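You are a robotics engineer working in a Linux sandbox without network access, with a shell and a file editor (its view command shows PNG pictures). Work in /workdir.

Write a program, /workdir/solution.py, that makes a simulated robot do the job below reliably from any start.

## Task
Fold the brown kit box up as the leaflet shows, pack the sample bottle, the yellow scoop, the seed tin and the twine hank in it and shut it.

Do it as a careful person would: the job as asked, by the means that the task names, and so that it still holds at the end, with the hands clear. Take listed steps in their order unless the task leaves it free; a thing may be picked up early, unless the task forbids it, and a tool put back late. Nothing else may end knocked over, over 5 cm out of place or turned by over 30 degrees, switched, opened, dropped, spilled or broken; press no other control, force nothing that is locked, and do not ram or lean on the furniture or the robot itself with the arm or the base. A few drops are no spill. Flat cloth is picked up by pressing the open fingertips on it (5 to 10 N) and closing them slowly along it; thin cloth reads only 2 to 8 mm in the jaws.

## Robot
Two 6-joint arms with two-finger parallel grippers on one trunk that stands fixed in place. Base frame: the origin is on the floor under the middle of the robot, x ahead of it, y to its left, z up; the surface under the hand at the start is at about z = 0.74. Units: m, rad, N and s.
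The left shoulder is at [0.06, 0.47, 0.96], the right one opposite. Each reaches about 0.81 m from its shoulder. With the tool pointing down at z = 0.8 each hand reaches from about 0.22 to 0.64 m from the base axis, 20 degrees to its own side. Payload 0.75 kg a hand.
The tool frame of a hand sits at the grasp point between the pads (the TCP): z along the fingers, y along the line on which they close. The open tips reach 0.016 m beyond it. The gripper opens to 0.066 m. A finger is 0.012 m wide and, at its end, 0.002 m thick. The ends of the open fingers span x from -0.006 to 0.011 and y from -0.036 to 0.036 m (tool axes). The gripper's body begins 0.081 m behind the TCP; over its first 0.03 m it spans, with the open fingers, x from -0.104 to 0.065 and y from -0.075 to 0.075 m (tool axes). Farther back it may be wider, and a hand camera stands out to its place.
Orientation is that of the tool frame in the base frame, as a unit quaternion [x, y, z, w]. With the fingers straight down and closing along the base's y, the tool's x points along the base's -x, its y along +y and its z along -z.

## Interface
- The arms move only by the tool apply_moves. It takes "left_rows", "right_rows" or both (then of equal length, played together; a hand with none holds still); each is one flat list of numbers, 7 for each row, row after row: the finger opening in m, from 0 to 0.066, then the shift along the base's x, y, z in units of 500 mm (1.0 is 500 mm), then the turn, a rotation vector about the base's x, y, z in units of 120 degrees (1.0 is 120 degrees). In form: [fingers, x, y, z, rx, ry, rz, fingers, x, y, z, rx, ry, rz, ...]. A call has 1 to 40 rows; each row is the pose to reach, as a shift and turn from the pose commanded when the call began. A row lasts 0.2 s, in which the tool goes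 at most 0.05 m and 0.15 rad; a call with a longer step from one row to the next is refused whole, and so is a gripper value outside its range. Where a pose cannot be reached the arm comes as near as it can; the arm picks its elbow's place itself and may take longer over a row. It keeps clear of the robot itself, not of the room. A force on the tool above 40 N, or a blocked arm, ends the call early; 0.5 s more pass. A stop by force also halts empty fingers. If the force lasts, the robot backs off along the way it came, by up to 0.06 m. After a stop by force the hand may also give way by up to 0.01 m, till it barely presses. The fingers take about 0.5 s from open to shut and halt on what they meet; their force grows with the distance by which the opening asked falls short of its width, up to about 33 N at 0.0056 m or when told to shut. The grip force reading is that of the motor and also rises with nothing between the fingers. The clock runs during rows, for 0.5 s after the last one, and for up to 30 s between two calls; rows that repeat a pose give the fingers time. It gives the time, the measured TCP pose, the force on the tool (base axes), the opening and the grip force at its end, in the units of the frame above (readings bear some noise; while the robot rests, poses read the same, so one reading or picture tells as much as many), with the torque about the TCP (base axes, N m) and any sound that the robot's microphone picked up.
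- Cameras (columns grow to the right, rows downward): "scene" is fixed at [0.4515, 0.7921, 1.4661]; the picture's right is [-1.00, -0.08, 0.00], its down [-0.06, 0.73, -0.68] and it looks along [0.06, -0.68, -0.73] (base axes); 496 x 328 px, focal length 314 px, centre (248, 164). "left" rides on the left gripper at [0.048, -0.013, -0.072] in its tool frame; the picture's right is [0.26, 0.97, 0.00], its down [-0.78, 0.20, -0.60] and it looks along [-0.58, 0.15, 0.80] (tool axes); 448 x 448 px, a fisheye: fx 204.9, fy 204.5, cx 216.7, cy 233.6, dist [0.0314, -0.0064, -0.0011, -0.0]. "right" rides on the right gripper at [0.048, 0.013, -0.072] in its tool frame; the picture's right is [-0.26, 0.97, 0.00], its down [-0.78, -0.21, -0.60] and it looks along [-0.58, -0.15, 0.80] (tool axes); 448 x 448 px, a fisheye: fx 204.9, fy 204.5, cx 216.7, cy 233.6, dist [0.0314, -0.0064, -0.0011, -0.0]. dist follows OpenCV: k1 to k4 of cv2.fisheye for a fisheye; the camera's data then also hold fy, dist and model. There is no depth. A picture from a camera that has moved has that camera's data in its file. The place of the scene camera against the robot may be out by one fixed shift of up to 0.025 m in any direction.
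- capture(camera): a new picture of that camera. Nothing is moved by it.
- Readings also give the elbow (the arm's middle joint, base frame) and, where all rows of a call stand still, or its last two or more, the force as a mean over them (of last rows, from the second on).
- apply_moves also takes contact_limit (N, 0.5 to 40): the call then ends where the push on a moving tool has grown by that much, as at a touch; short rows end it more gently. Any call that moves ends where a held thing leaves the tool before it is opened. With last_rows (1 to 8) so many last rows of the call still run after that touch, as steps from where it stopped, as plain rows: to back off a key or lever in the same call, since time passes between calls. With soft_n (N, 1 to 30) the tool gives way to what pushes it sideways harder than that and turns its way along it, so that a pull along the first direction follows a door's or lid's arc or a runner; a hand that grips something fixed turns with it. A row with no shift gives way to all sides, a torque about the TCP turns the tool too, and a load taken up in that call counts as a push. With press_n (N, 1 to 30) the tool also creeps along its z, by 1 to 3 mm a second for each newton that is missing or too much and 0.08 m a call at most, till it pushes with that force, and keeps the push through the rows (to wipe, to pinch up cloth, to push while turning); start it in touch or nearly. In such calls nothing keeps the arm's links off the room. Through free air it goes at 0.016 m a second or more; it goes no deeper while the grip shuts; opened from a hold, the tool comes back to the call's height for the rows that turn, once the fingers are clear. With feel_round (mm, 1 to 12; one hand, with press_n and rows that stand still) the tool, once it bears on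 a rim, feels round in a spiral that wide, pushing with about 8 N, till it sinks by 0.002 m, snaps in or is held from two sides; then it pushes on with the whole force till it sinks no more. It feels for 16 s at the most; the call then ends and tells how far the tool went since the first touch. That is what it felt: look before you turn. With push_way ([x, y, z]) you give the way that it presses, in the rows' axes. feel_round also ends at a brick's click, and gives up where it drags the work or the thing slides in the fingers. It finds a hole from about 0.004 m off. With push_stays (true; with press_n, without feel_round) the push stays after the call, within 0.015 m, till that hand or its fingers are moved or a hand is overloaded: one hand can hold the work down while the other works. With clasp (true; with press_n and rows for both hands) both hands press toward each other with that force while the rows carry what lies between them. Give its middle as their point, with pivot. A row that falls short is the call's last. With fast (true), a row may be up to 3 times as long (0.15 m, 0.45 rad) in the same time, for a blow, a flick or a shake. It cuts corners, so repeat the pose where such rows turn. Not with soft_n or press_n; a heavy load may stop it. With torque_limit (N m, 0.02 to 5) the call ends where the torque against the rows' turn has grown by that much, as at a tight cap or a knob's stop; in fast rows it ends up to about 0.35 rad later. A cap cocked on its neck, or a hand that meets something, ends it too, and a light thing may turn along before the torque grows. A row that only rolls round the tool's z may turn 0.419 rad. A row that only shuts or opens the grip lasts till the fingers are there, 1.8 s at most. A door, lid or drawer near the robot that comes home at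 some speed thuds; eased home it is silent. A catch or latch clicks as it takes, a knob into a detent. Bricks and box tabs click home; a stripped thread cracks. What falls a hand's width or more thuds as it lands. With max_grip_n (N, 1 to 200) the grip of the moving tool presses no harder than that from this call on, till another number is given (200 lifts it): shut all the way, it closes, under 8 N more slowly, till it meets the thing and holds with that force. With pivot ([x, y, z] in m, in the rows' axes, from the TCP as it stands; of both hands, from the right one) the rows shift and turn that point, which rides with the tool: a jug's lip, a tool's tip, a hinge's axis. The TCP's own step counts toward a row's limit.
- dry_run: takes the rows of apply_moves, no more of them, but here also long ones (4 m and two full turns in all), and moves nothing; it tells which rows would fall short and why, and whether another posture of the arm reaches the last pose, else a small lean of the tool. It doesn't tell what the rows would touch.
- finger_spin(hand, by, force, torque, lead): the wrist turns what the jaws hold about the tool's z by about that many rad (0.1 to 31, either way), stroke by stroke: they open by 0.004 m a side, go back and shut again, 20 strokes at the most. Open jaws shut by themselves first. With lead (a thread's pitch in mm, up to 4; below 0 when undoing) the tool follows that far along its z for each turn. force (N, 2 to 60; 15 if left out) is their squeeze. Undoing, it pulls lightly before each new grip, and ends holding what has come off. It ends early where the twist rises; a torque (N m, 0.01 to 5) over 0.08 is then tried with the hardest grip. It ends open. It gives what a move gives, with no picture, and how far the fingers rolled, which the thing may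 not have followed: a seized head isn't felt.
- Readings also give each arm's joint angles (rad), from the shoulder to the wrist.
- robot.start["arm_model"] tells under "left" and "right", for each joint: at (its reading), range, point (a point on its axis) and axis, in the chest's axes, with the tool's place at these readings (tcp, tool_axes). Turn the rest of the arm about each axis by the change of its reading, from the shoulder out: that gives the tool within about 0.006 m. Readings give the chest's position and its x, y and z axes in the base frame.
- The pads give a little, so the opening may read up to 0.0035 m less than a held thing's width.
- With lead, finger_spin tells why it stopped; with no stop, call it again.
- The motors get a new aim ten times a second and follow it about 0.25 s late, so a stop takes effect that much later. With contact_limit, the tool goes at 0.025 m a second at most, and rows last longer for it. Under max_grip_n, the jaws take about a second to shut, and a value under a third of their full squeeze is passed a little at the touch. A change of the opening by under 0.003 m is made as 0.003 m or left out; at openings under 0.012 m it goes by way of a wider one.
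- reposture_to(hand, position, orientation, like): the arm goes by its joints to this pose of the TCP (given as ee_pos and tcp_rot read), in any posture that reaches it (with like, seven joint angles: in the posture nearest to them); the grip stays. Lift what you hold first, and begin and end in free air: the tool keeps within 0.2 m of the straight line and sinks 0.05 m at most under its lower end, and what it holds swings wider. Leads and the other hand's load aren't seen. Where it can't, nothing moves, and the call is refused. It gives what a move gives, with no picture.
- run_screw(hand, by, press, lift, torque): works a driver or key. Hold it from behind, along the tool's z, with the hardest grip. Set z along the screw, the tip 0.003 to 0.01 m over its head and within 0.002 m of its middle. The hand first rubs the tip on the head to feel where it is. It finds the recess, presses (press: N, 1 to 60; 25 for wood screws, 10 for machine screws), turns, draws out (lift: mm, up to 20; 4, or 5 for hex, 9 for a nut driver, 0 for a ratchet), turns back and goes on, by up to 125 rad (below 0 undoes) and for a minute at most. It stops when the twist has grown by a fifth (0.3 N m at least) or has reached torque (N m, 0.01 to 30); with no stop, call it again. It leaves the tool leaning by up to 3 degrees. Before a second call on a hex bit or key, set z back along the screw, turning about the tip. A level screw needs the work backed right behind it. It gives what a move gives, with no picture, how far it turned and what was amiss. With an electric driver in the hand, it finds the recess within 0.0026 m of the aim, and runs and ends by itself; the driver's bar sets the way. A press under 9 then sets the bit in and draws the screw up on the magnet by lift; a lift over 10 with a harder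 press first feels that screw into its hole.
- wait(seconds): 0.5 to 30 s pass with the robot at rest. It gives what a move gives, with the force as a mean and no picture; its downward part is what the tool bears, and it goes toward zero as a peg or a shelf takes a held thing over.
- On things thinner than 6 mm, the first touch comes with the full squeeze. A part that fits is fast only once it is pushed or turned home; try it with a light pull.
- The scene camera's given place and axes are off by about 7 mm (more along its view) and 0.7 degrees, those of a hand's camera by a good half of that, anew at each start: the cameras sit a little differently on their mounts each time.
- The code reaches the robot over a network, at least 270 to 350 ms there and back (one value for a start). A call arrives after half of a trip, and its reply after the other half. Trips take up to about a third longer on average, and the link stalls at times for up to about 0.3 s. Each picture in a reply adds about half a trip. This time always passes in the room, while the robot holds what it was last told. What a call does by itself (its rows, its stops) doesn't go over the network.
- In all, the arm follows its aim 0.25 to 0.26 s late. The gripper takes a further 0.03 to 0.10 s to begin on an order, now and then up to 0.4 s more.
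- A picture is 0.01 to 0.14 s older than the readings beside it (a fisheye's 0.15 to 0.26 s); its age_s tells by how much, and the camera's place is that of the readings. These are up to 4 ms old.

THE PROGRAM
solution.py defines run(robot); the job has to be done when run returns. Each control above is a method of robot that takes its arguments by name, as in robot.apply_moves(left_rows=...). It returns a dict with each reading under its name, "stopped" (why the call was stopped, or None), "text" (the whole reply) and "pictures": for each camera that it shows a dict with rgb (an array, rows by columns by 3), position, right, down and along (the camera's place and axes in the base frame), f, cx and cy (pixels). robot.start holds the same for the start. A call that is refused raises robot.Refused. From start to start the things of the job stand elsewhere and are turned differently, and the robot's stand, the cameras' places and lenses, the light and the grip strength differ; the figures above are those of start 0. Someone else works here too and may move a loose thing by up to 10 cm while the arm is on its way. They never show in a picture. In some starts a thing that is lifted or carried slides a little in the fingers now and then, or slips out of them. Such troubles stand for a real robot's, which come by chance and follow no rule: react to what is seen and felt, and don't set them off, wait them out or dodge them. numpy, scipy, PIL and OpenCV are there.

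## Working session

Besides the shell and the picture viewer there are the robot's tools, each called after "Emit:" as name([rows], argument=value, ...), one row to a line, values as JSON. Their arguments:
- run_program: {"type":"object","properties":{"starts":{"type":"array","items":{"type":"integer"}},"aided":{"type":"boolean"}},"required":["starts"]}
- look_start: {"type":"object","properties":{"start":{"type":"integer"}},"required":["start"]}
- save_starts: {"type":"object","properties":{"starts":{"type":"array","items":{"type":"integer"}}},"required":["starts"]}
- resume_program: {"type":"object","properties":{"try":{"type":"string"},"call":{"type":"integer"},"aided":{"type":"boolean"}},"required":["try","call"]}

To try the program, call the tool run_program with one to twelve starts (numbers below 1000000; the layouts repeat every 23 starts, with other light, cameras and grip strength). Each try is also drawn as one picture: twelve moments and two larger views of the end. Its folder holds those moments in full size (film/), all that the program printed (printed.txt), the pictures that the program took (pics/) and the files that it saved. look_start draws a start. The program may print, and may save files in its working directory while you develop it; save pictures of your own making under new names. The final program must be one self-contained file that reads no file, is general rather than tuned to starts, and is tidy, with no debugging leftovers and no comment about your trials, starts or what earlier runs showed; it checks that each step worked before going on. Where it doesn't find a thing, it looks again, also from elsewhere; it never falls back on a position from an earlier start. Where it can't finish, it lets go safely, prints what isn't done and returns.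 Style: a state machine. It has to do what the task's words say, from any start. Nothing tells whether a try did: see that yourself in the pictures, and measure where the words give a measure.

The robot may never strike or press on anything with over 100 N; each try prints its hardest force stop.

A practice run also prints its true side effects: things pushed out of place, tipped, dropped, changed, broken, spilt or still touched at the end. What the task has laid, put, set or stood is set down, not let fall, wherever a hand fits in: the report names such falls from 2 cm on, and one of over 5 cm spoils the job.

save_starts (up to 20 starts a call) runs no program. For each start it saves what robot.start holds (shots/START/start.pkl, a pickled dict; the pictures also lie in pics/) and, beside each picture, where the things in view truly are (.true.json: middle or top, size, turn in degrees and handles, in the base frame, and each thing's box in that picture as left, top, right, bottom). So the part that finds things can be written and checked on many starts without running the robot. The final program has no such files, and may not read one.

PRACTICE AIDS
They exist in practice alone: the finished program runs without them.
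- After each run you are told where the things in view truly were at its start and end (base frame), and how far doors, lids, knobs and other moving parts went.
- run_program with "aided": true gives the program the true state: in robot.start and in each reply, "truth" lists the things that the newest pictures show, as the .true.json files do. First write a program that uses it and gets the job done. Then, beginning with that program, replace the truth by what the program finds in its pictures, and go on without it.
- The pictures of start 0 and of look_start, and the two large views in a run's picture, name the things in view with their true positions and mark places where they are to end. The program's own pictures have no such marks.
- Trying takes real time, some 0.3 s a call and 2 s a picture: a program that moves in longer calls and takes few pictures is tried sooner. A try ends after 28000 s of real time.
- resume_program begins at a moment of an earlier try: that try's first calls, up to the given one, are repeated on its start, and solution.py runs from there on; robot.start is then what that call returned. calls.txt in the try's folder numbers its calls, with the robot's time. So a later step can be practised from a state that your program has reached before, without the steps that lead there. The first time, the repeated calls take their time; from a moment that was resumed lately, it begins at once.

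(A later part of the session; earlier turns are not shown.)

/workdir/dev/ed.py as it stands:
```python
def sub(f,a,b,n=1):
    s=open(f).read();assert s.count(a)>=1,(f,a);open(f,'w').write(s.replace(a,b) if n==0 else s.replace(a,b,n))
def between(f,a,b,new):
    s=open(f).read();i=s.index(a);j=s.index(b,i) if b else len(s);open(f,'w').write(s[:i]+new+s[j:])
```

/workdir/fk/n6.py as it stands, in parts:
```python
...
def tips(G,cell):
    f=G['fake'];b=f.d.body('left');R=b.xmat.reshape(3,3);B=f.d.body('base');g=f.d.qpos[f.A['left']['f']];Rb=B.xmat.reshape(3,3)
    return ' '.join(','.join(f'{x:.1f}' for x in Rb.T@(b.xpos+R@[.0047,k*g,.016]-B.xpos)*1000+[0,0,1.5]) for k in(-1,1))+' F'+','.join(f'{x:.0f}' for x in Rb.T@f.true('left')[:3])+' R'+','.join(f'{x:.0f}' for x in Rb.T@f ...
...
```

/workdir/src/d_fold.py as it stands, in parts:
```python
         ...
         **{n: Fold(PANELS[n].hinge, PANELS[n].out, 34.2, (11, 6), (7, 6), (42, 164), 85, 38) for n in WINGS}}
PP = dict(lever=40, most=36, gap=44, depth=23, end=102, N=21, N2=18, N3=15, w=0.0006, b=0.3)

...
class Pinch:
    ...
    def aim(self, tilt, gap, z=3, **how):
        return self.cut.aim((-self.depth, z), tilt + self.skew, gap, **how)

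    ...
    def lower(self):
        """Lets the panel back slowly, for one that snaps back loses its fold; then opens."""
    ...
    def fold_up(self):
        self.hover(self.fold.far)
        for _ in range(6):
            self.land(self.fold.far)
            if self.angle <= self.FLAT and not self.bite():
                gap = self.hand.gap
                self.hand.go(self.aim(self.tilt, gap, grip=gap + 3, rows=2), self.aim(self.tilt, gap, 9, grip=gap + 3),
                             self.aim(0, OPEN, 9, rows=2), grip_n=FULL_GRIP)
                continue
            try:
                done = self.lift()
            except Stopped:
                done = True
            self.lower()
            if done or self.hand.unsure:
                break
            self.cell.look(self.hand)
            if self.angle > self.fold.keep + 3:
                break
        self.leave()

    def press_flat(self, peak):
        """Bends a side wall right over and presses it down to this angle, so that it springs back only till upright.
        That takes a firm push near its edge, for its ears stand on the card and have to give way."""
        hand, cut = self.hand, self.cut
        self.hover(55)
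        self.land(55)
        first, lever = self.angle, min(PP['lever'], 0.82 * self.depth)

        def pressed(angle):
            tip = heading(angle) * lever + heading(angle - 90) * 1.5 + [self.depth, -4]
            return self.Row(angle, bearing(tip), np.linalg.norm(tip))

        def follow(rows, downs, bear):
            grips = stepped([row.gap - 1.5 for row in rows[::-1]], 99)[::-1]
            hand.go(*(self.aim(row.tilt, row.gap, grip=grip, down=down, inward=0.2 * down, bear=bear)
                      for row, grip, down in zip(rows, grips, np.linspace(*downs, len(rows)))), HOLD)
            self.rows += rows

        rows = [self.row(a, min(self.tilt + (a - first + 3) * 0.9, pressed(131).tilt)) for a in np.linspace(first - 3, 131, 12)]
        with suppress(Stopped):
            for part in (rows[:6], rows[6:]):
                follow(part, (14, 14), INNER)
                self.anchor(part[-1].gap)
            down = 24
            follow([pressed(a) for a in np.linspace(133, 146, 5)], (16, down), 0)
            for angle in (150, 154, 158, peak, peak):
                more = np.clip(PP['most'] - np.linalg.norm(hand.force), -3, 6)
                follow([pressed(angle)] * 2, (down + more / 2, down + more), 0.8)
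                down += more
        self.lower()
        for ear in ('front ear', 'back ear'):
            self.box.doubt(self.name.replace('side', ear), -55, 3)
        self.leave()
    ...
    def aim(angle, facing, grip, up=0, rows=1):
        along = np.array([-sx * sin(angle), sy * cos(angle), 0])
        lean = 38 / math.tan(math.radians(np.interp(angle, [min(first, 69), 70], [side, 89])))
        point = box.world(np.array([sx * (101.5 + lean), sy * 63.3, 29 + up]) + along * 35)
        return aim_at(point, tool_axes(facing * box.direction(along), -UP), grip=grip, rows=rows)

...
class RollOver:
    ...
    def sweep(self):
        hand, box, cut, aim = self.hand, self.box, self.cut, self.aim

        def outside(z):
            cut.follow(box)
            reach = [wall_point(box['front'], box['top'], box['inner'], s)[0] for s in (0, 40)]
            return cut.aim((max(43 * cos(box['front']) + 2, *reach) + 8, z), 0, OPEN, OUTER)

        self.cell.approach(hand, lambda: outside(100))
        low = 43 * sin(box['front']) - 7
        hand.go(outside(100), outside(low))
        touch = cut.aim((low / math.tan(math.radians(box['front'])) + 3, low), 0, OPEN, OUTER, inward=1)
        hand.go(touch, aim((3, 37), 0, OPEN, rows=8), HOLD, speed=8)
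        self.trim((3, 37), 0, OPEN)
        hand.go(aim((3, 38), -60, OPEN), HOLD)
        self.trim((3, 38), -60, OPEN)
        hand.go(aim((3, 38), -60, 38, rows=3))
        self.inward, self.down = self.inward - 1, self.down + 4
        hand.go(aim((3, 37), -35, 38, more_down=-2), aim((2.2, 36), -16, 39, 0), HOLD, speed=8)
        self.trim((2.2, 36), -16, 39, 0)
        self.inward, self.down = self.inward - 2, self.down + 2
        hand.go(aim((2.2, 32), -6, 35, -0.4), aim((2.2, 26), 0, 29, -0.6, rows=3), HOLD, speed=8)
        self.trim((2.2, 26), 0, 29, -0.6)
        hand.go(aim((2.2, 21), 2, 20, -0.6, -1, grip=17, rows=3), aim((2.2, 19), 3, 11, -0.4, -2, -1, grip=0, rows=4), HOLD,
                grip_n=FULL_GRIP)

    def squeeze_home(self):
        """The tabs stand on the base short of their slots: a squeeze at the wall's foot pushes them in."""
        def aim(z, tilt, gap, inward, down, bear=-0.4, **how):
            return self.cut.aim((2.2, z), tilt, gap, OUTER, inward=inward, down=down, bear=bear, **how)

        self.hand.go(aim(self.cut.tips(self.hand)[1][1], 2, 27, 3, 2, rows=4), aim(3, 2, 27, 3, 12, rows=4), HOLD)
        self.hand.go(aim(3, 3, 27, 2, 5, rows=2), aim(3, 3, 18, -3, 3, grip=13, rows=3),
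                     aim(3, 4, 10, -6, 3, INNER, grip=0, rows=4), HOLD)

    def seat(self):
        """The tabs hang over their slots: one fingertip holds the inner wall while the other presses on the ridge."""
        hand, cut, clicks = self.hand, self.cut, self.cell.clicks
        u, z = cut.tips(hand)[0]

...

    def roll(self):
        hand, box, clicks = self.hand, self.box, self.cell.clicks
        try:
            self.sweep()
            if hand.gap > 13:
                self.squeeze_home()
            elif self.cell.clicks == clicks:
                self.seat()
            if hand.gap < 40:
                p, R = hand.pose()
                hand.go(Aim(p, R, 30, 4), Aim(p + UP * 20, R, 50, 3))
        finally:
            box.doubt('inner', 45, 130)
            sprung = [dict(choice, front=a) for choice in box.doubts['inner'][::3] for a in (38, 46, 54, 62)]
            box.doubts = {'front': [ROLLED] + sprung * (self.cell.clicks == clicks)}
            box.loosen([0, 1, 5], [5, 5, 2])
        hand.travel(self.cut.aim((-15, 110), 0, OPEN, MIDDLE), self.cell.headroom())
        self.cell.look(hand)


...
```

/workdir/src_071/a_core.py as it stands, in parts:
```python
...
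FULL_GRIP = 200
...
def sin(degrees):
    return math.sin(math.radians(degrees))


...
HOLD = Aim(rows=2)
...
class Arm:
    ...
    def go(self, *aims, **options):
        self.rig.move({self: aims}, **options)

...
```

```bash
cd /workdir && cat fk/m1.py && cat fk/n9.py && cat dev/s_mix.py && cat mk.sh && cat dev/ed.py
```

```text
# press_flat / curl under random conditions
from n6 import *
def one(a):
    P,name,seed=a;out=[];r=np.random.default_rng(seed+5)
    with contextlib.redirect_stdout(io.StringIO()):
        if name=='inner': A=r.uniform(16,28);s=[0,1,.5][seed%3];sets=dict(side=89,fear=86,top=A*s,inner=A*(1-s))
        else: sets=dict(sideR=r.uniform(*P.get('start',(62,74))))
        G,job,cell=world(seed,PLACE[name][seed%len(PLACE[name])],sets,P,film=P.get('film',0));f=G['fake']
        G['WATCH']=['sideR','fearR','bearR'] if name!='inner' else ['front','top','inner']
        if P.get('trace'): f.trace=lambda f:cell.robot.n in P['trace'] and G['det']('      ',G['OPT']['more'](),tips(G,cell))
        try:
            if name=='inner': cell.hold_down(G['BY_FLAP']);G['Pinch'](cell,name).curl()
            else: G['Pinch'](cell,name).press_flat(P.get('peak',162))
        except G['Trouble'] as t: out.append('X'+str(t))
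    if P.get('show'): print(open('det.txt').read())
    if P.get('film'): f.sheet(P['views'],8,190,[x for x in f.frames if P['t'][0]<float(x[0])<P['t'][1]])
    a=f.angles();pk=dict(zip(a,f.peak))
    return ''.join(out)+'/'.join(f'{a[k]:.0f}'+(f'^{pk[k]:.0f}' if 'ear' not in k else '') for k in G['WATCH'])+'!'*f.stops,f.top,f.d.time
def study(sets,name,seeds=range(8)):
    with Pool(2) as pool:
        for P in sets:
            r=pool.map(one,[(P,name,s) for s in seeds],1)
            print(name,' '.join(x[0] for x in r),f'F{np.mean([x[1] for x in r]):.0f} t{np.mean([x[2] for x in r]):.0f}',P,flush=True)
if __name__=='__main__': exec(sys.argv[1])
# the roll-over from pre-creased states under random conditions
from n6 import *
CASES=[(42,0),(0,50),(23,25),(6,50),(38,6),(3,56)]
def one(a):
    P,seed=a;out=[];r=np.random.default_rng(seed+99);T,I=P.get('TI') or CASES[seed%6]
    with contextlib.redirect_stdout(io.StringIO()):
        lo=P.get('side',80);sets=dict(sideR=r.uniform(lo,lo+2),sideL=r.uniform(lo,lo+2),fearR=P.get('ear',86)+r.uniform(-2,2),fearL=P.get('ear',86)+r.uniform(-2,2),front=r.uniform(41,47),top=T,inner=I)
        G,job,cell=world(seed,PLACE['inner'][0],sets,P,film=P.get('film',0));f=G['fake'];G['WATCH']=['front','top','inner','fearR','sideR'];box=cell.box
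        if P.get('trace'): f.trace=lambda f:cell.robot.n in P['trace'] and G['det']('      ',G['OPT']['more'](),tips(G,cell))
        try:
            cell.hold_down(G['BY_FLAP']);c0=box.centre;G['RollOver'](cell).roll()
            if not f.clicked and box['front']>76: out.append('r');G['press_ridge'](cell)
        except G['Trouble'] as t: out.append('X')
    if P.get('show'): print(open('det.txt').read())
    if P.get('film'): f.sheet([((0,-55,35),0,0,130)],8,190,[x for x in f.frames if P['t'][0]<float(x[0])<P['t'][1]])
    a=f.angles();return f'{T}/{I}:'+''.join(out)+('ok' if f.clicked else f"F{a['front']:.0f}T{a['top']:.0f}I{a['inner']:.0f}")+'!'*f.stops,f.top,f.d.time,f.clicked
def study(sets,seeds=range(12)):
    with Pool(2) as pool:
        for P in sets:
            r=pool.map(one,[(P,s) for s in seeds],1)
            print(sum(x[3] for x in r),' '.join(f'[{s}]'+x[0] for s,x in zip(seeds,r) if not x[0].endswith(':ok')),f'F{np.mean([x[1] for x in r]):.0f} t{np.mean([x[2] for x in r]):.0f}',P,flush=True)
if __name__=='__main__': exec(sys.argv[1])
LAY={0: [(573, -21), (574, -127), (488, -13), (489, -123)], 1: [(506, -90), (445, -178), (441, -35), (378, -125)], 2: [(531, -285), (424, -291), (534, -199), (425, -206)], 3: [(431, -17), (534, 12), (446, -101), (552, -71)], 4: [(368, -15), (472, 9), (379, -100), (486, -75)], 5: [(439, -102), (545, -114), (421, -185), (530, -198)], 6: [(425, -279), (432, -173), (510, -293), (517, -183)], 7: [(478, -252), (371, -257), (482, -166), (372, -172)], 8: [(558, -217), (514, -314), (484, -174), (438, -274)], 9: [(399, -105), (364, -206), (322, -69), (286, -173)], 10: [(358, 79), (464, 76), (347, -6), (457, -8)], 11: [(522, -63), (418, -87), (511, 21), (404, -3)], 12: [(359, -277), (321, -177), (442, -255), (403, -152)], 13: [(485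, 26), (591, 17), (469, -58), (578, -67)], 14: [(356, -16), (463, -23), (342, -100), (451, -108)], 15: [(427, -404), (321, -396), (442, -320), (333, -311)], 16: [(349, -150), (454, -164), (329, -233), (437, -248)], 17: [(611, -46), (576, -147), (534, -11), (498, -115)], 18: [(531, -333), (488, -236), (612, -306), (567, -205)], 19: [(491, -206), (586, -159), (521, -286), (620, -237)], 20: [(447, -121), (510, -207), (373, -164), (438, -253)], 21: [(475, -239), (373, -207), (508, -161), (404, -128)], 22: [(441, -113), (492, -207), (362, -146), (415, -243)]}

def layout():
    return min(LAY,key=lambda k:sum(abs(complex(*TRUE[n]['centre'][:2])*1000-complex(*p)) for n,p in zip(GOODS,LAY[k]) if n in TRUE))
def setup(job):
    OPT['cap']=1400;log('layout',layout())
    if layout() not in (3,17,19,10): return
    OPT['cap']=520
    def raise_sides():
        """x"""
        c=job.cell;to=430+340j-spin(job.box.yaw)*50j
        if abs(job.box.centre-to)>25: c.drag(to)
        return job.pack
    job.raise_sides=raise_sides;job.shut_lid=None
cd /workdir; cat src/[a-g]_*.py src/z_dev.py "$@" > solution.py
def sub(f,a,b,n=1):
    s=open(f).read();assert s.count(a)>=1,(f,a);open(f,'w').write(s.replace(a,b) if n==0 else s.replace(a,b,n))
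def between(f,a,b,new):
    s=open(f).read();i=s.index(a);j=s.index(b,i) if b else len(s);open(f,'w').write(s[:i]+new+s[j:])
```

```bash
cd /workdir && cat fk/n6.py
```

```text
# folds from flat till kept, under random conditions; prints sets after each fold_up, stops, time
import sys,io,contextlib;sys.path.insert(0,'/workdir/fk')
from new import *
from multiprocessing import Pool
BEFORE={'inner':dict(side=84,fear=86),'front':dict(side=84,fear=86,inner=48,top=5),'flap':dict(side=88,fear=88,bear=85,wing=88,front=90,top=90,inner=90)}
PLACE={'right side':[((.48,.25),72),((.48,.30),115)],'right wing':[((.60,.22),72),((.58,.36),115)],'inner':[((.442,.343),155)],'front':[((.442,.343),155)],'flap':[((.38,.205),-16)]}
def world(seed,place,sets,P,click=False,**kw):
    r=np.random.default_rng(seed);c,yaw=place
    W=dict(M=r.uniform(1.1,1.7),mut=r.uniform(.6,.75),mu=r.uniform(.55,.7),k=dict(top=r.uniform(.96,1.1)),shown=r.uniform(.9,1.15));W.update(kw)
    G=make(f'p{os.getpid()}',c=c,yaw=yaw,sets=sets,click=click,**W);F=G['FOLDS']
    for n in F: F[n]=F[n]._replace(**{k:v for k,v in P.items() if k in F[n]._fields and n==P.get('name',n)})
    G.get('PP',{}).update(P)
    job=G['Job'](G['Tap'](G['fake']));cell=job.cell;G['CELL'].append(cell);cell.look(cell.left);L=cell.left
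    L.unsure=False;L.command=G['fake'].A['left']['cmd'][0]*1000,G['fake'].A['left']['cmd'][1]
    q=L.inverse(np.array([470,400,760.]),G['DOWNWARD']);e=np.radians(r.normal(size=6)*[0,.2,.3,1.2,1,.7])*P.get('err',1)
    L.correct(e,L.forward(q)[0]-L.forward(q+e)[0]+r.normal(size=3)*[1,1,1.5]*P.get('err',1),np.eye(3))
    cell.bring=lambda *a:0;cell.board=G['Place'](450-250j,0,750)
    return G,job,cell
def tips(G,cell):
    f=G['fake'];b=f.d.body('left');R=b.xmat.reshape(3,3);B=f.d.body('base');g=f.d.qpos[f.A['left']['f']];Rb=B.xmat.reshape(3,3)
    return ' '.join(','.join(f'{x:.1f}' for x in Rb.T@(b.xpos+R@[.0047,k*g,.016]-B.xpos)*1000+[0,0,1.5]) for k in(-1,1))+' F'+','.join(f'{x:.0f}' for x in Rb.T@f.true('left')[:3])+' R'+','.join(f'{x:.0f}' for x in Rb.T@f.wrench('left')[:3])
def one(a):
    P,name,seed=a;out=[]
    with contextlib.redirect_stdout(io.StringIO()):
        G,job,cell=world(seed,PLACE[name][seed%len(PLACE[name])],BEFORE.get(name,{}),P,name=='flap')
        G['WATCH']={'right side':['sideR'],'right wing':['wingR'],'flap':['flap']}.get(name,['front','top','inner'])
        if P.get('trace'): G['fake'].trace=lambda f:G['job'].cell.robot.n in P['trace'] and G['det']('      ',G['OPT']['more'](),tips(G,cell));G['job']=job
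        for k in range(3):
            try:
                if name in BEFORE: cell.hold_down(G['BY_RIDGE' if name=='flap' else 'BY_FLAP'])
                p=G['Pinch'](cell,name)
                if P.get('first'):
                    p.hover(p.fold.far);p.land(p.fold.far);ok=p.bite();p.lift();p.lower();cell.look(cell.left);out.append(f"{p.angle:.0f}"+'?'*(not ok));break
                p.fold_up()
            except G['Trouble'] as t: 
                out.append('X')
                if P.get('first'): break
                job.recover(t)
            a=G['bend'](cell.box,name);out.append(f"{a:.0f}"+(f"(T{cell.box['top']:.0f})" if name in('inner','front') else ''))
            if a>=G['FOLDS'][name].keep: break
    if P.get('show'): print(open('det.txt').read())
    return '>'.join(out)+'!'*G['fake'].stops,G['fake'].top,G['fake'].d.time
def study(sets,name,seeds=range(6)):
    with Pool(2) as pool:
        for P in sets:
            r=pool.map(one,[(P,name,s) for s in seeds],1)
            print(name,' '.join(x[0] for x in r),f'F{np.mean([x[1] for x in r]):.0f} t{np.mean([x[2] for x in r]):.0f}',P,flush=True)
if __name__=='__main__': exec(sys.argv[1])
```

```bash
cd /workdir && cp -r src src_072pre && cat > /tmp/e1.py <<'EOF'
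import sys;sys.path.insert(0,'dev')
from ed import *
f='src/d_fold.py'
between(f,"            down = 24\n","        self.lower()\n        for ear",'''            follow([pressed(a) for a in np.linspace(133, 146, 5)], (16, 24), 0)
            follow([pressed(a) for a in np.linspace(148, peak, 7)], (25, hardest), 0.8)
''')
sub(f,"def press_flat(self, peak):","def press_flat(self, peak, hardest):")
between(f,"        hand.go(aim((2.2, 21), 2, 20,","    def roll(self):",'''
    def squeeze_home(self):
        """The tabs stand on the base short of their slots: a squeeze at the inner wall's foot pushes them in, while the
        outer finger's face backs the ridge."""
        hand, tilt, z = self.hand, PP['tilt'], PP['z']
        point = 1.5 + (45 - z) * sin(tilt - 2), z
        self.inward, self.down = self.inward - 1, self.down + PP['md']
        hand.go(self.aim(point, tilt, PP['g'], -0.6, rows=4), HOLD, speed=8)
        self.down += np.clip(0.6 * (self.cut.tips(hand)[1][1] - z), -4, 4)
        hand.go(self.aim(point, tilt, PP['g'] - 4, -0.6, -2, grip=PP['g'] - 8, rows=2),
                self.aim(point, tilt, 12, -0.6, -PP['out'], PP['md2'], grip=0, rows=4), HOLD, grip_n=FULL_GRIP)

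''')
between(f,"            if hand.gap > 13:\n","            if hand.gap < 40:",'''            self.squeeze_home()
''')
sub(f,"PP = dict(","PP = dict(tilt=8, z=14, g=24, md=0, md2=0, out=6, ")
sub('fk/m1.py',"press_flat(P.get('peak',162))","press_flat(P.get('peak',160),P.get('hard',30))")
EOF
python /tmp/e1.py && cd fk && time python n9.py "one((dict(side=89,TI=(46,0),show=1,film=.6,t=(22,48)),0))" | tail -30
```

```text
 # world 442,343,155 t0 F=43 T=46 rs=90 rfe=87 ls=90 lfe=88 
   c2 rise l 4,144,193 31,84,193 e0 F2/-1 g66.0/66/0 f44 t46 i-0 s90 f87 
   c4 hold_down r -204,596,194 -176,536,194 e0 F3/-1 g66.0/66/0 f44 t46 i-0 s90 f87 
   c6 hold_down r -16,247,45 14,247,45 e2 F5/4 g30.0/30/0 f44 t46 i-0 s90 f87 
 # hold_down 442,343,155 t0 
   c8 hold_down r -16,247,6 14,247,6 e1 F33/26 g30.0/30/0 f44 t46 i0 s90 f87 
hold_down  c1 t1+11 
   c9 sweep l 2,-41,99 2,-107,99 e2 F14/2 g66.0/66/0 f44 t46 i0 s90 f87 
 # sweep 442,343,155 t0 flap-Rf1:10 flap-Rf-1:11
   c11 sweep l -0,-42,23 -0,-108,23 e1 F6/5 g66.0/66/0 f44 t46 i0 s90 f87 
   c12 sweep l -1,-4,37 -1,-70,37 e1 F18/-6 g66.0/66/0 f84 t46 i0 s90 f89 front-Lf1:7 
   c13 trim l -1,-4,37 -1,-70,37 e1 F18/-6 g66.0/66/0 f84 t46 i0 s90 f89 front-Lf1:7 
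   c14 sweep l 1,-36,95 2,-70,38 e2 F16/6 g66.0/66/0 f80 t46 i0 s90 f89 front-Lf1:7 
   c15 trim l 1,-36,95 2,-70,38 e2 F16/6 g66.0/66/0 f80 t46 i0 s90 f89 front-Lf1:7 
   c16 sweep l 2,-51,69 2,-70,36 e2 F16/6 g38.3/38/1 f80 t46 i0 s90 f89 front-Lf1:6 
   c17 sweep l -0,-31,46 -0,-67,35 e2 F18/1 g37.9/39/0 f90 t81 i7 s90 f90 front-fearR:2 front-fearL:2 front-Lf1:1 inner-Lf-1:6 
   c18 trim l -0,-31,46 -0,-67,35 e2 F17/0 g38.0/39/0 f90 t81 i7 s90 f90 inner-Lf-1:6 
   c19 sweep l -1,-35,29 -2,-66,29 e5 F13/10 g31.0/29/6 f90 t94 i31 s90 f90 front-Lf1:6 top-fearR:10 top-fearL:10 inner-Lf-1:12 
   c20 trim l -1,-36,29 -2,-66,29 e5 F14/12 g30.9/29/6 f90 t94 i31 s90 f90 front-Lf1:5 top-fearR:10 top-fearL:10 inner-Lf-1:12 
   c21 squeeze_home l -3,-42,15 -3,-68,18 e7 F19/18 g25.4/24/8 f90 t94 i62 s90 f90 strip-tab1:2 strip-tab-1:2 front-Lf1:6 top-fearR:9 top-fearL:9 inner-Lf-1:14 
  ! heard: click, click
   c22 squeeze_home l -2,-49,15 -3,-69,18 e8 F30/21 g20.3/0/30 f88 t81 i85 s90 f90 strip-tab1:26 strip-tab-1:26 front-Lf1:20 inner-fearR:1 inner-fearL:1 inner-Lf-1:39 
   c23 roll l -3,-34,34 -4,-83,40 e1 F9/-9 g50.0/50/0 f88 t81 i85 s90 f90 strip-tab1:19 strip-tab-1:19 inner-fearR:6 inner-fearL:6 
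   c24 roll l -1,-19,111 -1,-85,111 e1 F9/-9 g66.0/66/0 f88 t81 i85 s90 f90 strip-tab1:19 strip-tab-1:19 inner-fearR:6 inner-fearL:6 
 # roll 442,343,155 t0 F=88 T=81 I=85 rfe=90 strip-tab1:19 strip-tab-1:19 inner-fearR:6 inner-fearL:6 flap-Rf1:11 flap-Rf-1:10
roll  c8 t12+26 F=88 T=81 I=85 rfe=90 

real	0m3.151s
user	0m3.281s
sys	0m0.048s
```

```bash
cd /workdir/fk && time python n9.py "study([dict(side=89,TI=(46,0)),dict(side=86,TI=(46,0)),dict(side=88,TI=(30,20)),dict(side=88,TI=(46,0),md=4),dict(side=88,TI=(46,0),md=4,z=10),dict(side=83,TI=(46,0))],range(10))"; grep -n "click" /workdir/dev/fake.py
```

```text
7 [1]46/0:rok [2]46/0:rok [3]46/0:rok [4]46/0:F47T48I32 [5]46/0:rok [6]46/0:rok [7]46/0:F48T47I41 [8]46/0:rok [9]46/0:F47T47I45 F35 t43 {'side': 89, 'TI': (46, 0)}
7 [1]46/0:rok [2]46/0:rok [3]46/0:F47T48I52 [4]46/0:F47T47I32 [5]46/0:rok [6]46/0:rok [7]46/0:rF89T68I108 [8]46/0:rok F35 t44 {'side': 86, 'TI': (46, 0)}
5 [0]30/20:rok [1]30/20:rok [2]30/20:rok [3]30/20:F47T30I66 [4]30/20:F47T47I34 [5]30/20:F48T30I66 [6]30/20:rok [7]30/20:F48T47I37 [8]30/20:rok [9]30/20:F47T47I50 F35 t42 {'side': 88, 'TI': (30, 20)}
8 [1]46/0:rok [2]46/0:rok [3]46/0:rok [4]46/0:F47T48I33 [5]46/0:rok [6]46/0:rok [7]46/0:rok [8]46/0:rok [9]46/0:F47T48I47 F35 t44 {'side': 88, 'TI': (46, 0), 'md': 4}
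7 [1]46/0:rok [3]46/0:rok [4]46/0:F47T48I33 [5]46/0:rok [6]46/0:rok [7]46/0:F48T48I52 [8]46/0:rok [9]46/0:F47T48I48 F35 t42 {'side': 88, 'TI': (46, 0), 'md': 4, 'z': 10}
6 [0]46/0:rok [1]46/0:rok [2]46/0:rok [3]46/0:XF87T42I79!! [4]46/0:F47T47I33 [5]46/0:XF86T49I75!! [6]46/0:rok [7]46/0:F48T48I44 [8]46/0:rok F38 t41 {'side': 83, 'TI': (46, 0)}
36:    def __init__(s,c=(0.44,0.35),yaw=156,sets={},mu=0.6,mut=0.75,M=1.3,grip=30,hands={},seed=0,film=0,k={},click=False,shown=1.15):
40:        d.qpos[:7]=[c[0],c[1],0.7415,math.cos(rad(yaw/2)),0,0,math.sin(rad(yaw/2))];s.A={};s.hard=0;s.stops=0;s.clicked=False;s.peak=s.rest.copy()
46:        if click:
47:            s.clicked=True
57:        if s.clicked:
61:            if max(abs(th[IDX[n]-1]-90) for n in('front','top','inner'))<9: s.clicked=True
real	1m27.791s
user	2m47.444s
sys	0m0.516s
```

```bash
cd /workdir/fk && python n9.py "one((dict(side=89,TI=(46,0),show=1,md=4),4))" | tail -17 | cut -c1-170;  python n9.py "one((dict(side=89,TI=(46,0),show=1,md=4),9))" | tail -17| cut -c1-170;  python n9.py "one((dict(side=89,TI=(46,0),show=1,md=4),2))" | tail -22| cut -c1-170
```

```text
   c11 sweep l -0,-41,24 -0,-107,24 e1 F6/5 g66.0/66/0 f46 t46 i0 s89 f86 
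   c12 sweep l -1,-6,37 -1,-72,37 e2 F19/-5 g66.0/66/0 f86 t46 i0 s89 f89 front-Lf1:9 
   c13 trim l -1,-6,37 -1,-72,37 e2 F19/-5 g66.0/66/0 f86 t46 i0 s89 f89 front-Lf1:9 
   c14 sweep l 3,-37,94 3,-70,37 e3 F16/6 g66.0/66/0 f82 t46 i0 s89 f89 front-Lf1:9 
   c15 trim l 2,-37,94 3,-70,37 e3 F16/6 g66.0/66/0 f82 t46 i0 s89 f89 front-Lf1:9 
   c16 sweep l 2,-51,69 3,-70,36 e3 F16/6 g38.4/38/1 f83 t46 i0 s89 f89 front-Lf1:7 
   c17 sweep l -0,-33,46 -0,-69,36 e1 F19/2 g38.0/39/0 f90 t81 i7 s89 f90 front-fearR:2 front-fearL:2 front-Lf1:3 top-fearR:5 top-fearL:1 inner-Lf-1:7 
   c18 trim l -0,-32,46 -0,-69,36 e1 F19/2 g38.1/39/0 f90 t81 i7 s89 f90 front-fearR:2 front-fearL:2 front-Lf1:3 top-fearR:3 top-fearL:1 inner-Lf-1:7 
   c19 sweep l -2,-37,31 -3,-69,31 e6 F15/11 g32.1/29/10 f90 t92 i30 s90 f90 front-Lf1:12 top-fearR:10 top-fearL:9 inner-Lf-1:13 
   c20 trim l -2,-37,31 -3,-69,31 e6 F17/15 g32.0/29/10 f90 t92 i30 s90 f90 front-Lf1:11 top-fearR:5 top-fearL:5 inner-Lf-1:12 
   c21 squeeze_home l -4,-45,16 -4,-71,19 e7 F22/21 g25.7/24/9 f90 t94 i60 s90 f90 strip-tab1:1 strip-tab-1:1 front-fearR:1 front-fearL:1 front-Lf1:11 top-fearR:12 top-fe
   c22 squeeze_home l -4,-47,16 -4,-70,19 e9 F29/25 g23.6/0/30 f90 t89 i68 s90 f90 strip-tab1:13 strip-tab-1:13 front-fearR:2 front-fearL:2 front-Lf1:28 inner-Lf-1:37 
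   c23 roll l -5,-36,35 -6,-86,42 e3 F9/-8 g50.5/50/2 f62 t47 i32 s90 f89 top-Lf1:3 
   c24 roll l -1,-19,111 -1,-85,111 e1 F9/-9 g66.0/66/0 f47 t47 i33 s90 f89 
 # roll 442,343,155 t0 I=33 rfe=89 flap-Rf1:10 flap-Rf-1:10
roll  c8 t12+26 I=33 rfe=89 

   c11 sweep l -0,-44,22 -0,-110,22 e1 F6/5 g66.0/66/0 f42 t46 i-0 s89 f86 
   c12 sweep l -0,-6,37 -1,-72,37 e3 F19/-5 g66.0/66/0 f84 t46 i0 s89 f89 front-Lf1:8 
   c13 trim l -0,-5,37 -1,-71,37 e2 F18/-5 g66.0/66/0 f86 t46 i0 s89 f89 front-Lf1:8 
   c14 sweep l 1,-38,96 1,-72,39 e2 F15/6 g66.0/66/0 f82 t46 i0 s90 f89 front-Lf1:10 
   c15 trim l 1,-38,96 1,-71,39 e2 F15/6 g66.0/66/0 f82 t46 i0 s90 f89 front-Lf1:10 
   c16 sweep l 2,-51,69 2,-70,36 e2 F16/7 g38.5/38/2 f86 t46 i0 s90 f90 front-Lf1:9 
   c17 sweep l 0,-33,46 0,-69,36 e1 F20/4 g38.4/39/1 f90 t86 i9 s90 f90 front-fearR:4 front-fearL:4 front-Lf1:5 top-fearR:1 top-fearL:1 inner-Lf-1:9 
   c18 trim l 0,-32,46 0,-69,36 e1 F20/3 g38.5/39/2 f90 t86 i9 s90 f90 front-fearR:3 front-fearL:3 front-Lf1:5 inner-Lf-1:8 
   c19 sweep l -1,-37,31 -1,-69,31 e5 F16/13 g31.2/29/7 f90 t91 i39 s90 f90 front-Lf1:9 top-fearR:3 top-fearL:3 inner-Lf-1:11 
   c20 trim l -1,-37,31 -1,-69,31 e5 F18/17 g31.2/29/7 f90 t91 i39 s90 f90 front-Lf1:9 top-fearR:4 top-fearL:4 inner-Lf-1:11 
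   c21 squeeze_home l -2,-43,16 -3,-70,19 e6 F26/26 g27.2/24/14 f90 t93 i62 s90 f90 strip-tab1:4 strip-tab-1:4 front-fearR:3 front-fearL:3 front-Lf1:16 top-fearR:7 top-fe
   c22 squeeze_home l -2,-50,16 -3,-70,18 e7 F33/29 g20.5/0/30 f90 t74 i91 s90 f90 strip-tab1:13 strip-tab-1:13 front-fearR:3 front-fearL:3 front-Lf1:26 inner-Lf-1:36 
   c23 roll l -3,-37,35 -4,-87,42 e2 F9/-9 g50.3/50/1 f60 t48 i46 s90 f89 top-Lf1:2 
   c24 roll l -1,-19,111 -1,-85,111 e1 F9/-9 g66.0/66/0 f47 t48 i46 s90 f89 
 # roll 442,343,155 t0 F=47 I=46 rfe=89 lfe=89 flap-Rf1:11 flap-Rf-1:10
roll  c8 t12+26 F=47 I=46 rfe=89 lfe=89 

   c13 trim l -1,-4,36 -1,-70,36 e1 F18/-6 g66.0/66/0 f86 t46 i0 s91 f90 front-Lf1:6 
   c14 sweep l -1,-36,97 -1,-70,40 e2 F12/5 g66.0/66/0 f85 t46 i0 s91 f90 front-Lf1:7 
   c15 trim l -1,-36,97 -1,-70,40 e2 F13/5 g66.0/66/0 f85 t46 i0 s91 f90 front-Lf1:7 
   c16 sweep l -1,-50,70 -1,-70,37 e2 F12/6 g38.3/38/1 f86 t46 i0 s91 f90 front-Lf1:7 
   c17 sweep l 0,-31,45 0,-68,34 e2 F18/1 g38.0/39/0 f90 t84 i7 s91 f90 front-fearR:2 front-fearL:2 front-Lf1:2 top-fearL:2 inner-Lf-1:6 
   c18 trim l 0,-31,45 0,-68,34 e2 F17/-0 g38.1/39/0 f90 t84 i7 s91 f90 front-fearR:1 front-fearL:1 front-Lf1:1 top-fearL:1 inner-Lf-1:6 
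   c19 sweep l 0,-37,28 0,-67,27 e3 F12/9 g30.5/29/5 f90 t92 i35 s91 f90 front-Lf1:5 top-fearR:6 top-fearL:7 inner-Lf-1:9 
   c20 trim l 0,-37,27 0,-67,27 e2 F12/11 g30.4/29/5 f90 t92 i36 s91 f90 front-Lf1:4 top-fearR:5 top-fearL:6 inner-Lf-1:9 
   c21 squeeze_home l -0,-43,12 0,-69,16 e3 F22/22 g26.2/24/10 f90 t93 i62 s91 f90 strip-tab1:4 strip-tab-1:4 front-Lf1:9 top-fearR:7 top-fearL:8 inner-Lf-1:17 
   c22 squeeze_home l -0,-58,13 0,-69,14 e1 F19/18 g10.9/0/30 f90 t78 i103 s91 f90 front-fearR:3 front-fearL:3 front-Lf1:23 inner-fearR:11 inner-fearL:11 inner-Lf-1:34 
   c23 roll l -1,-40,30 0,-89,37 e1 F9/-9 g50.0/50/0 f89 t79 i100 s91 f90 strip-tab1:2 strip-tab-1:2 inner-fearR:3 inner-fearL:3 
   c24 roll l -0,-19,111 -1,-85,111 e1 F9/-8 g66.0/66/0 f89 t79 i99 s91 f90 strip-tab1:2 strip-tab-1:2 inner-fearR:3 inner-fearL:3 
 # roll 442,343,155 t0 F=89 T=79 I=100 lfe=90 strip-tab1:2 strip-tab-1:2 inner-fearR:3 inner-fearL:3 flap-Rf1:11 flap-Rf-1:10
roll  c8 t12+26 F=89 T=79 I=100 lfe=90 
   c26 press_ridge l -33,-63,85 33,-63,85 e0 F6/5 g66.0/66/0 f89 t79 i99 s91 f90 strip-tab1:2 strip-tab-1:2 inner-fearR:3 inner-fearL:3 
 # press_ridge 442,343,155 t0 strip-tab1:2 strip-tab-1:2 inner-fearR:3 inner-fearL:3 flap-Rf1:11 flap-Rf-1:10
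  ! heard: click, click
   c28 press_ridge l -31,-63,45 34,-63,45 e2 F17/17 g65.6/66/0 f90 t90 i90 s91 f90 top-Lf-1:11 
   c29 press_ridge l -33,-63,90 33,-63,90 e0 F9/-9 g66.0/66/0 f90 t90 i90 s91 f90 
 # press_ridge 442,343,155 t0 T=90 I=90 flap-Rf1:11 flap-Rf-1:10
press_ridge  c25 t38+8 T=90 I=90 
```

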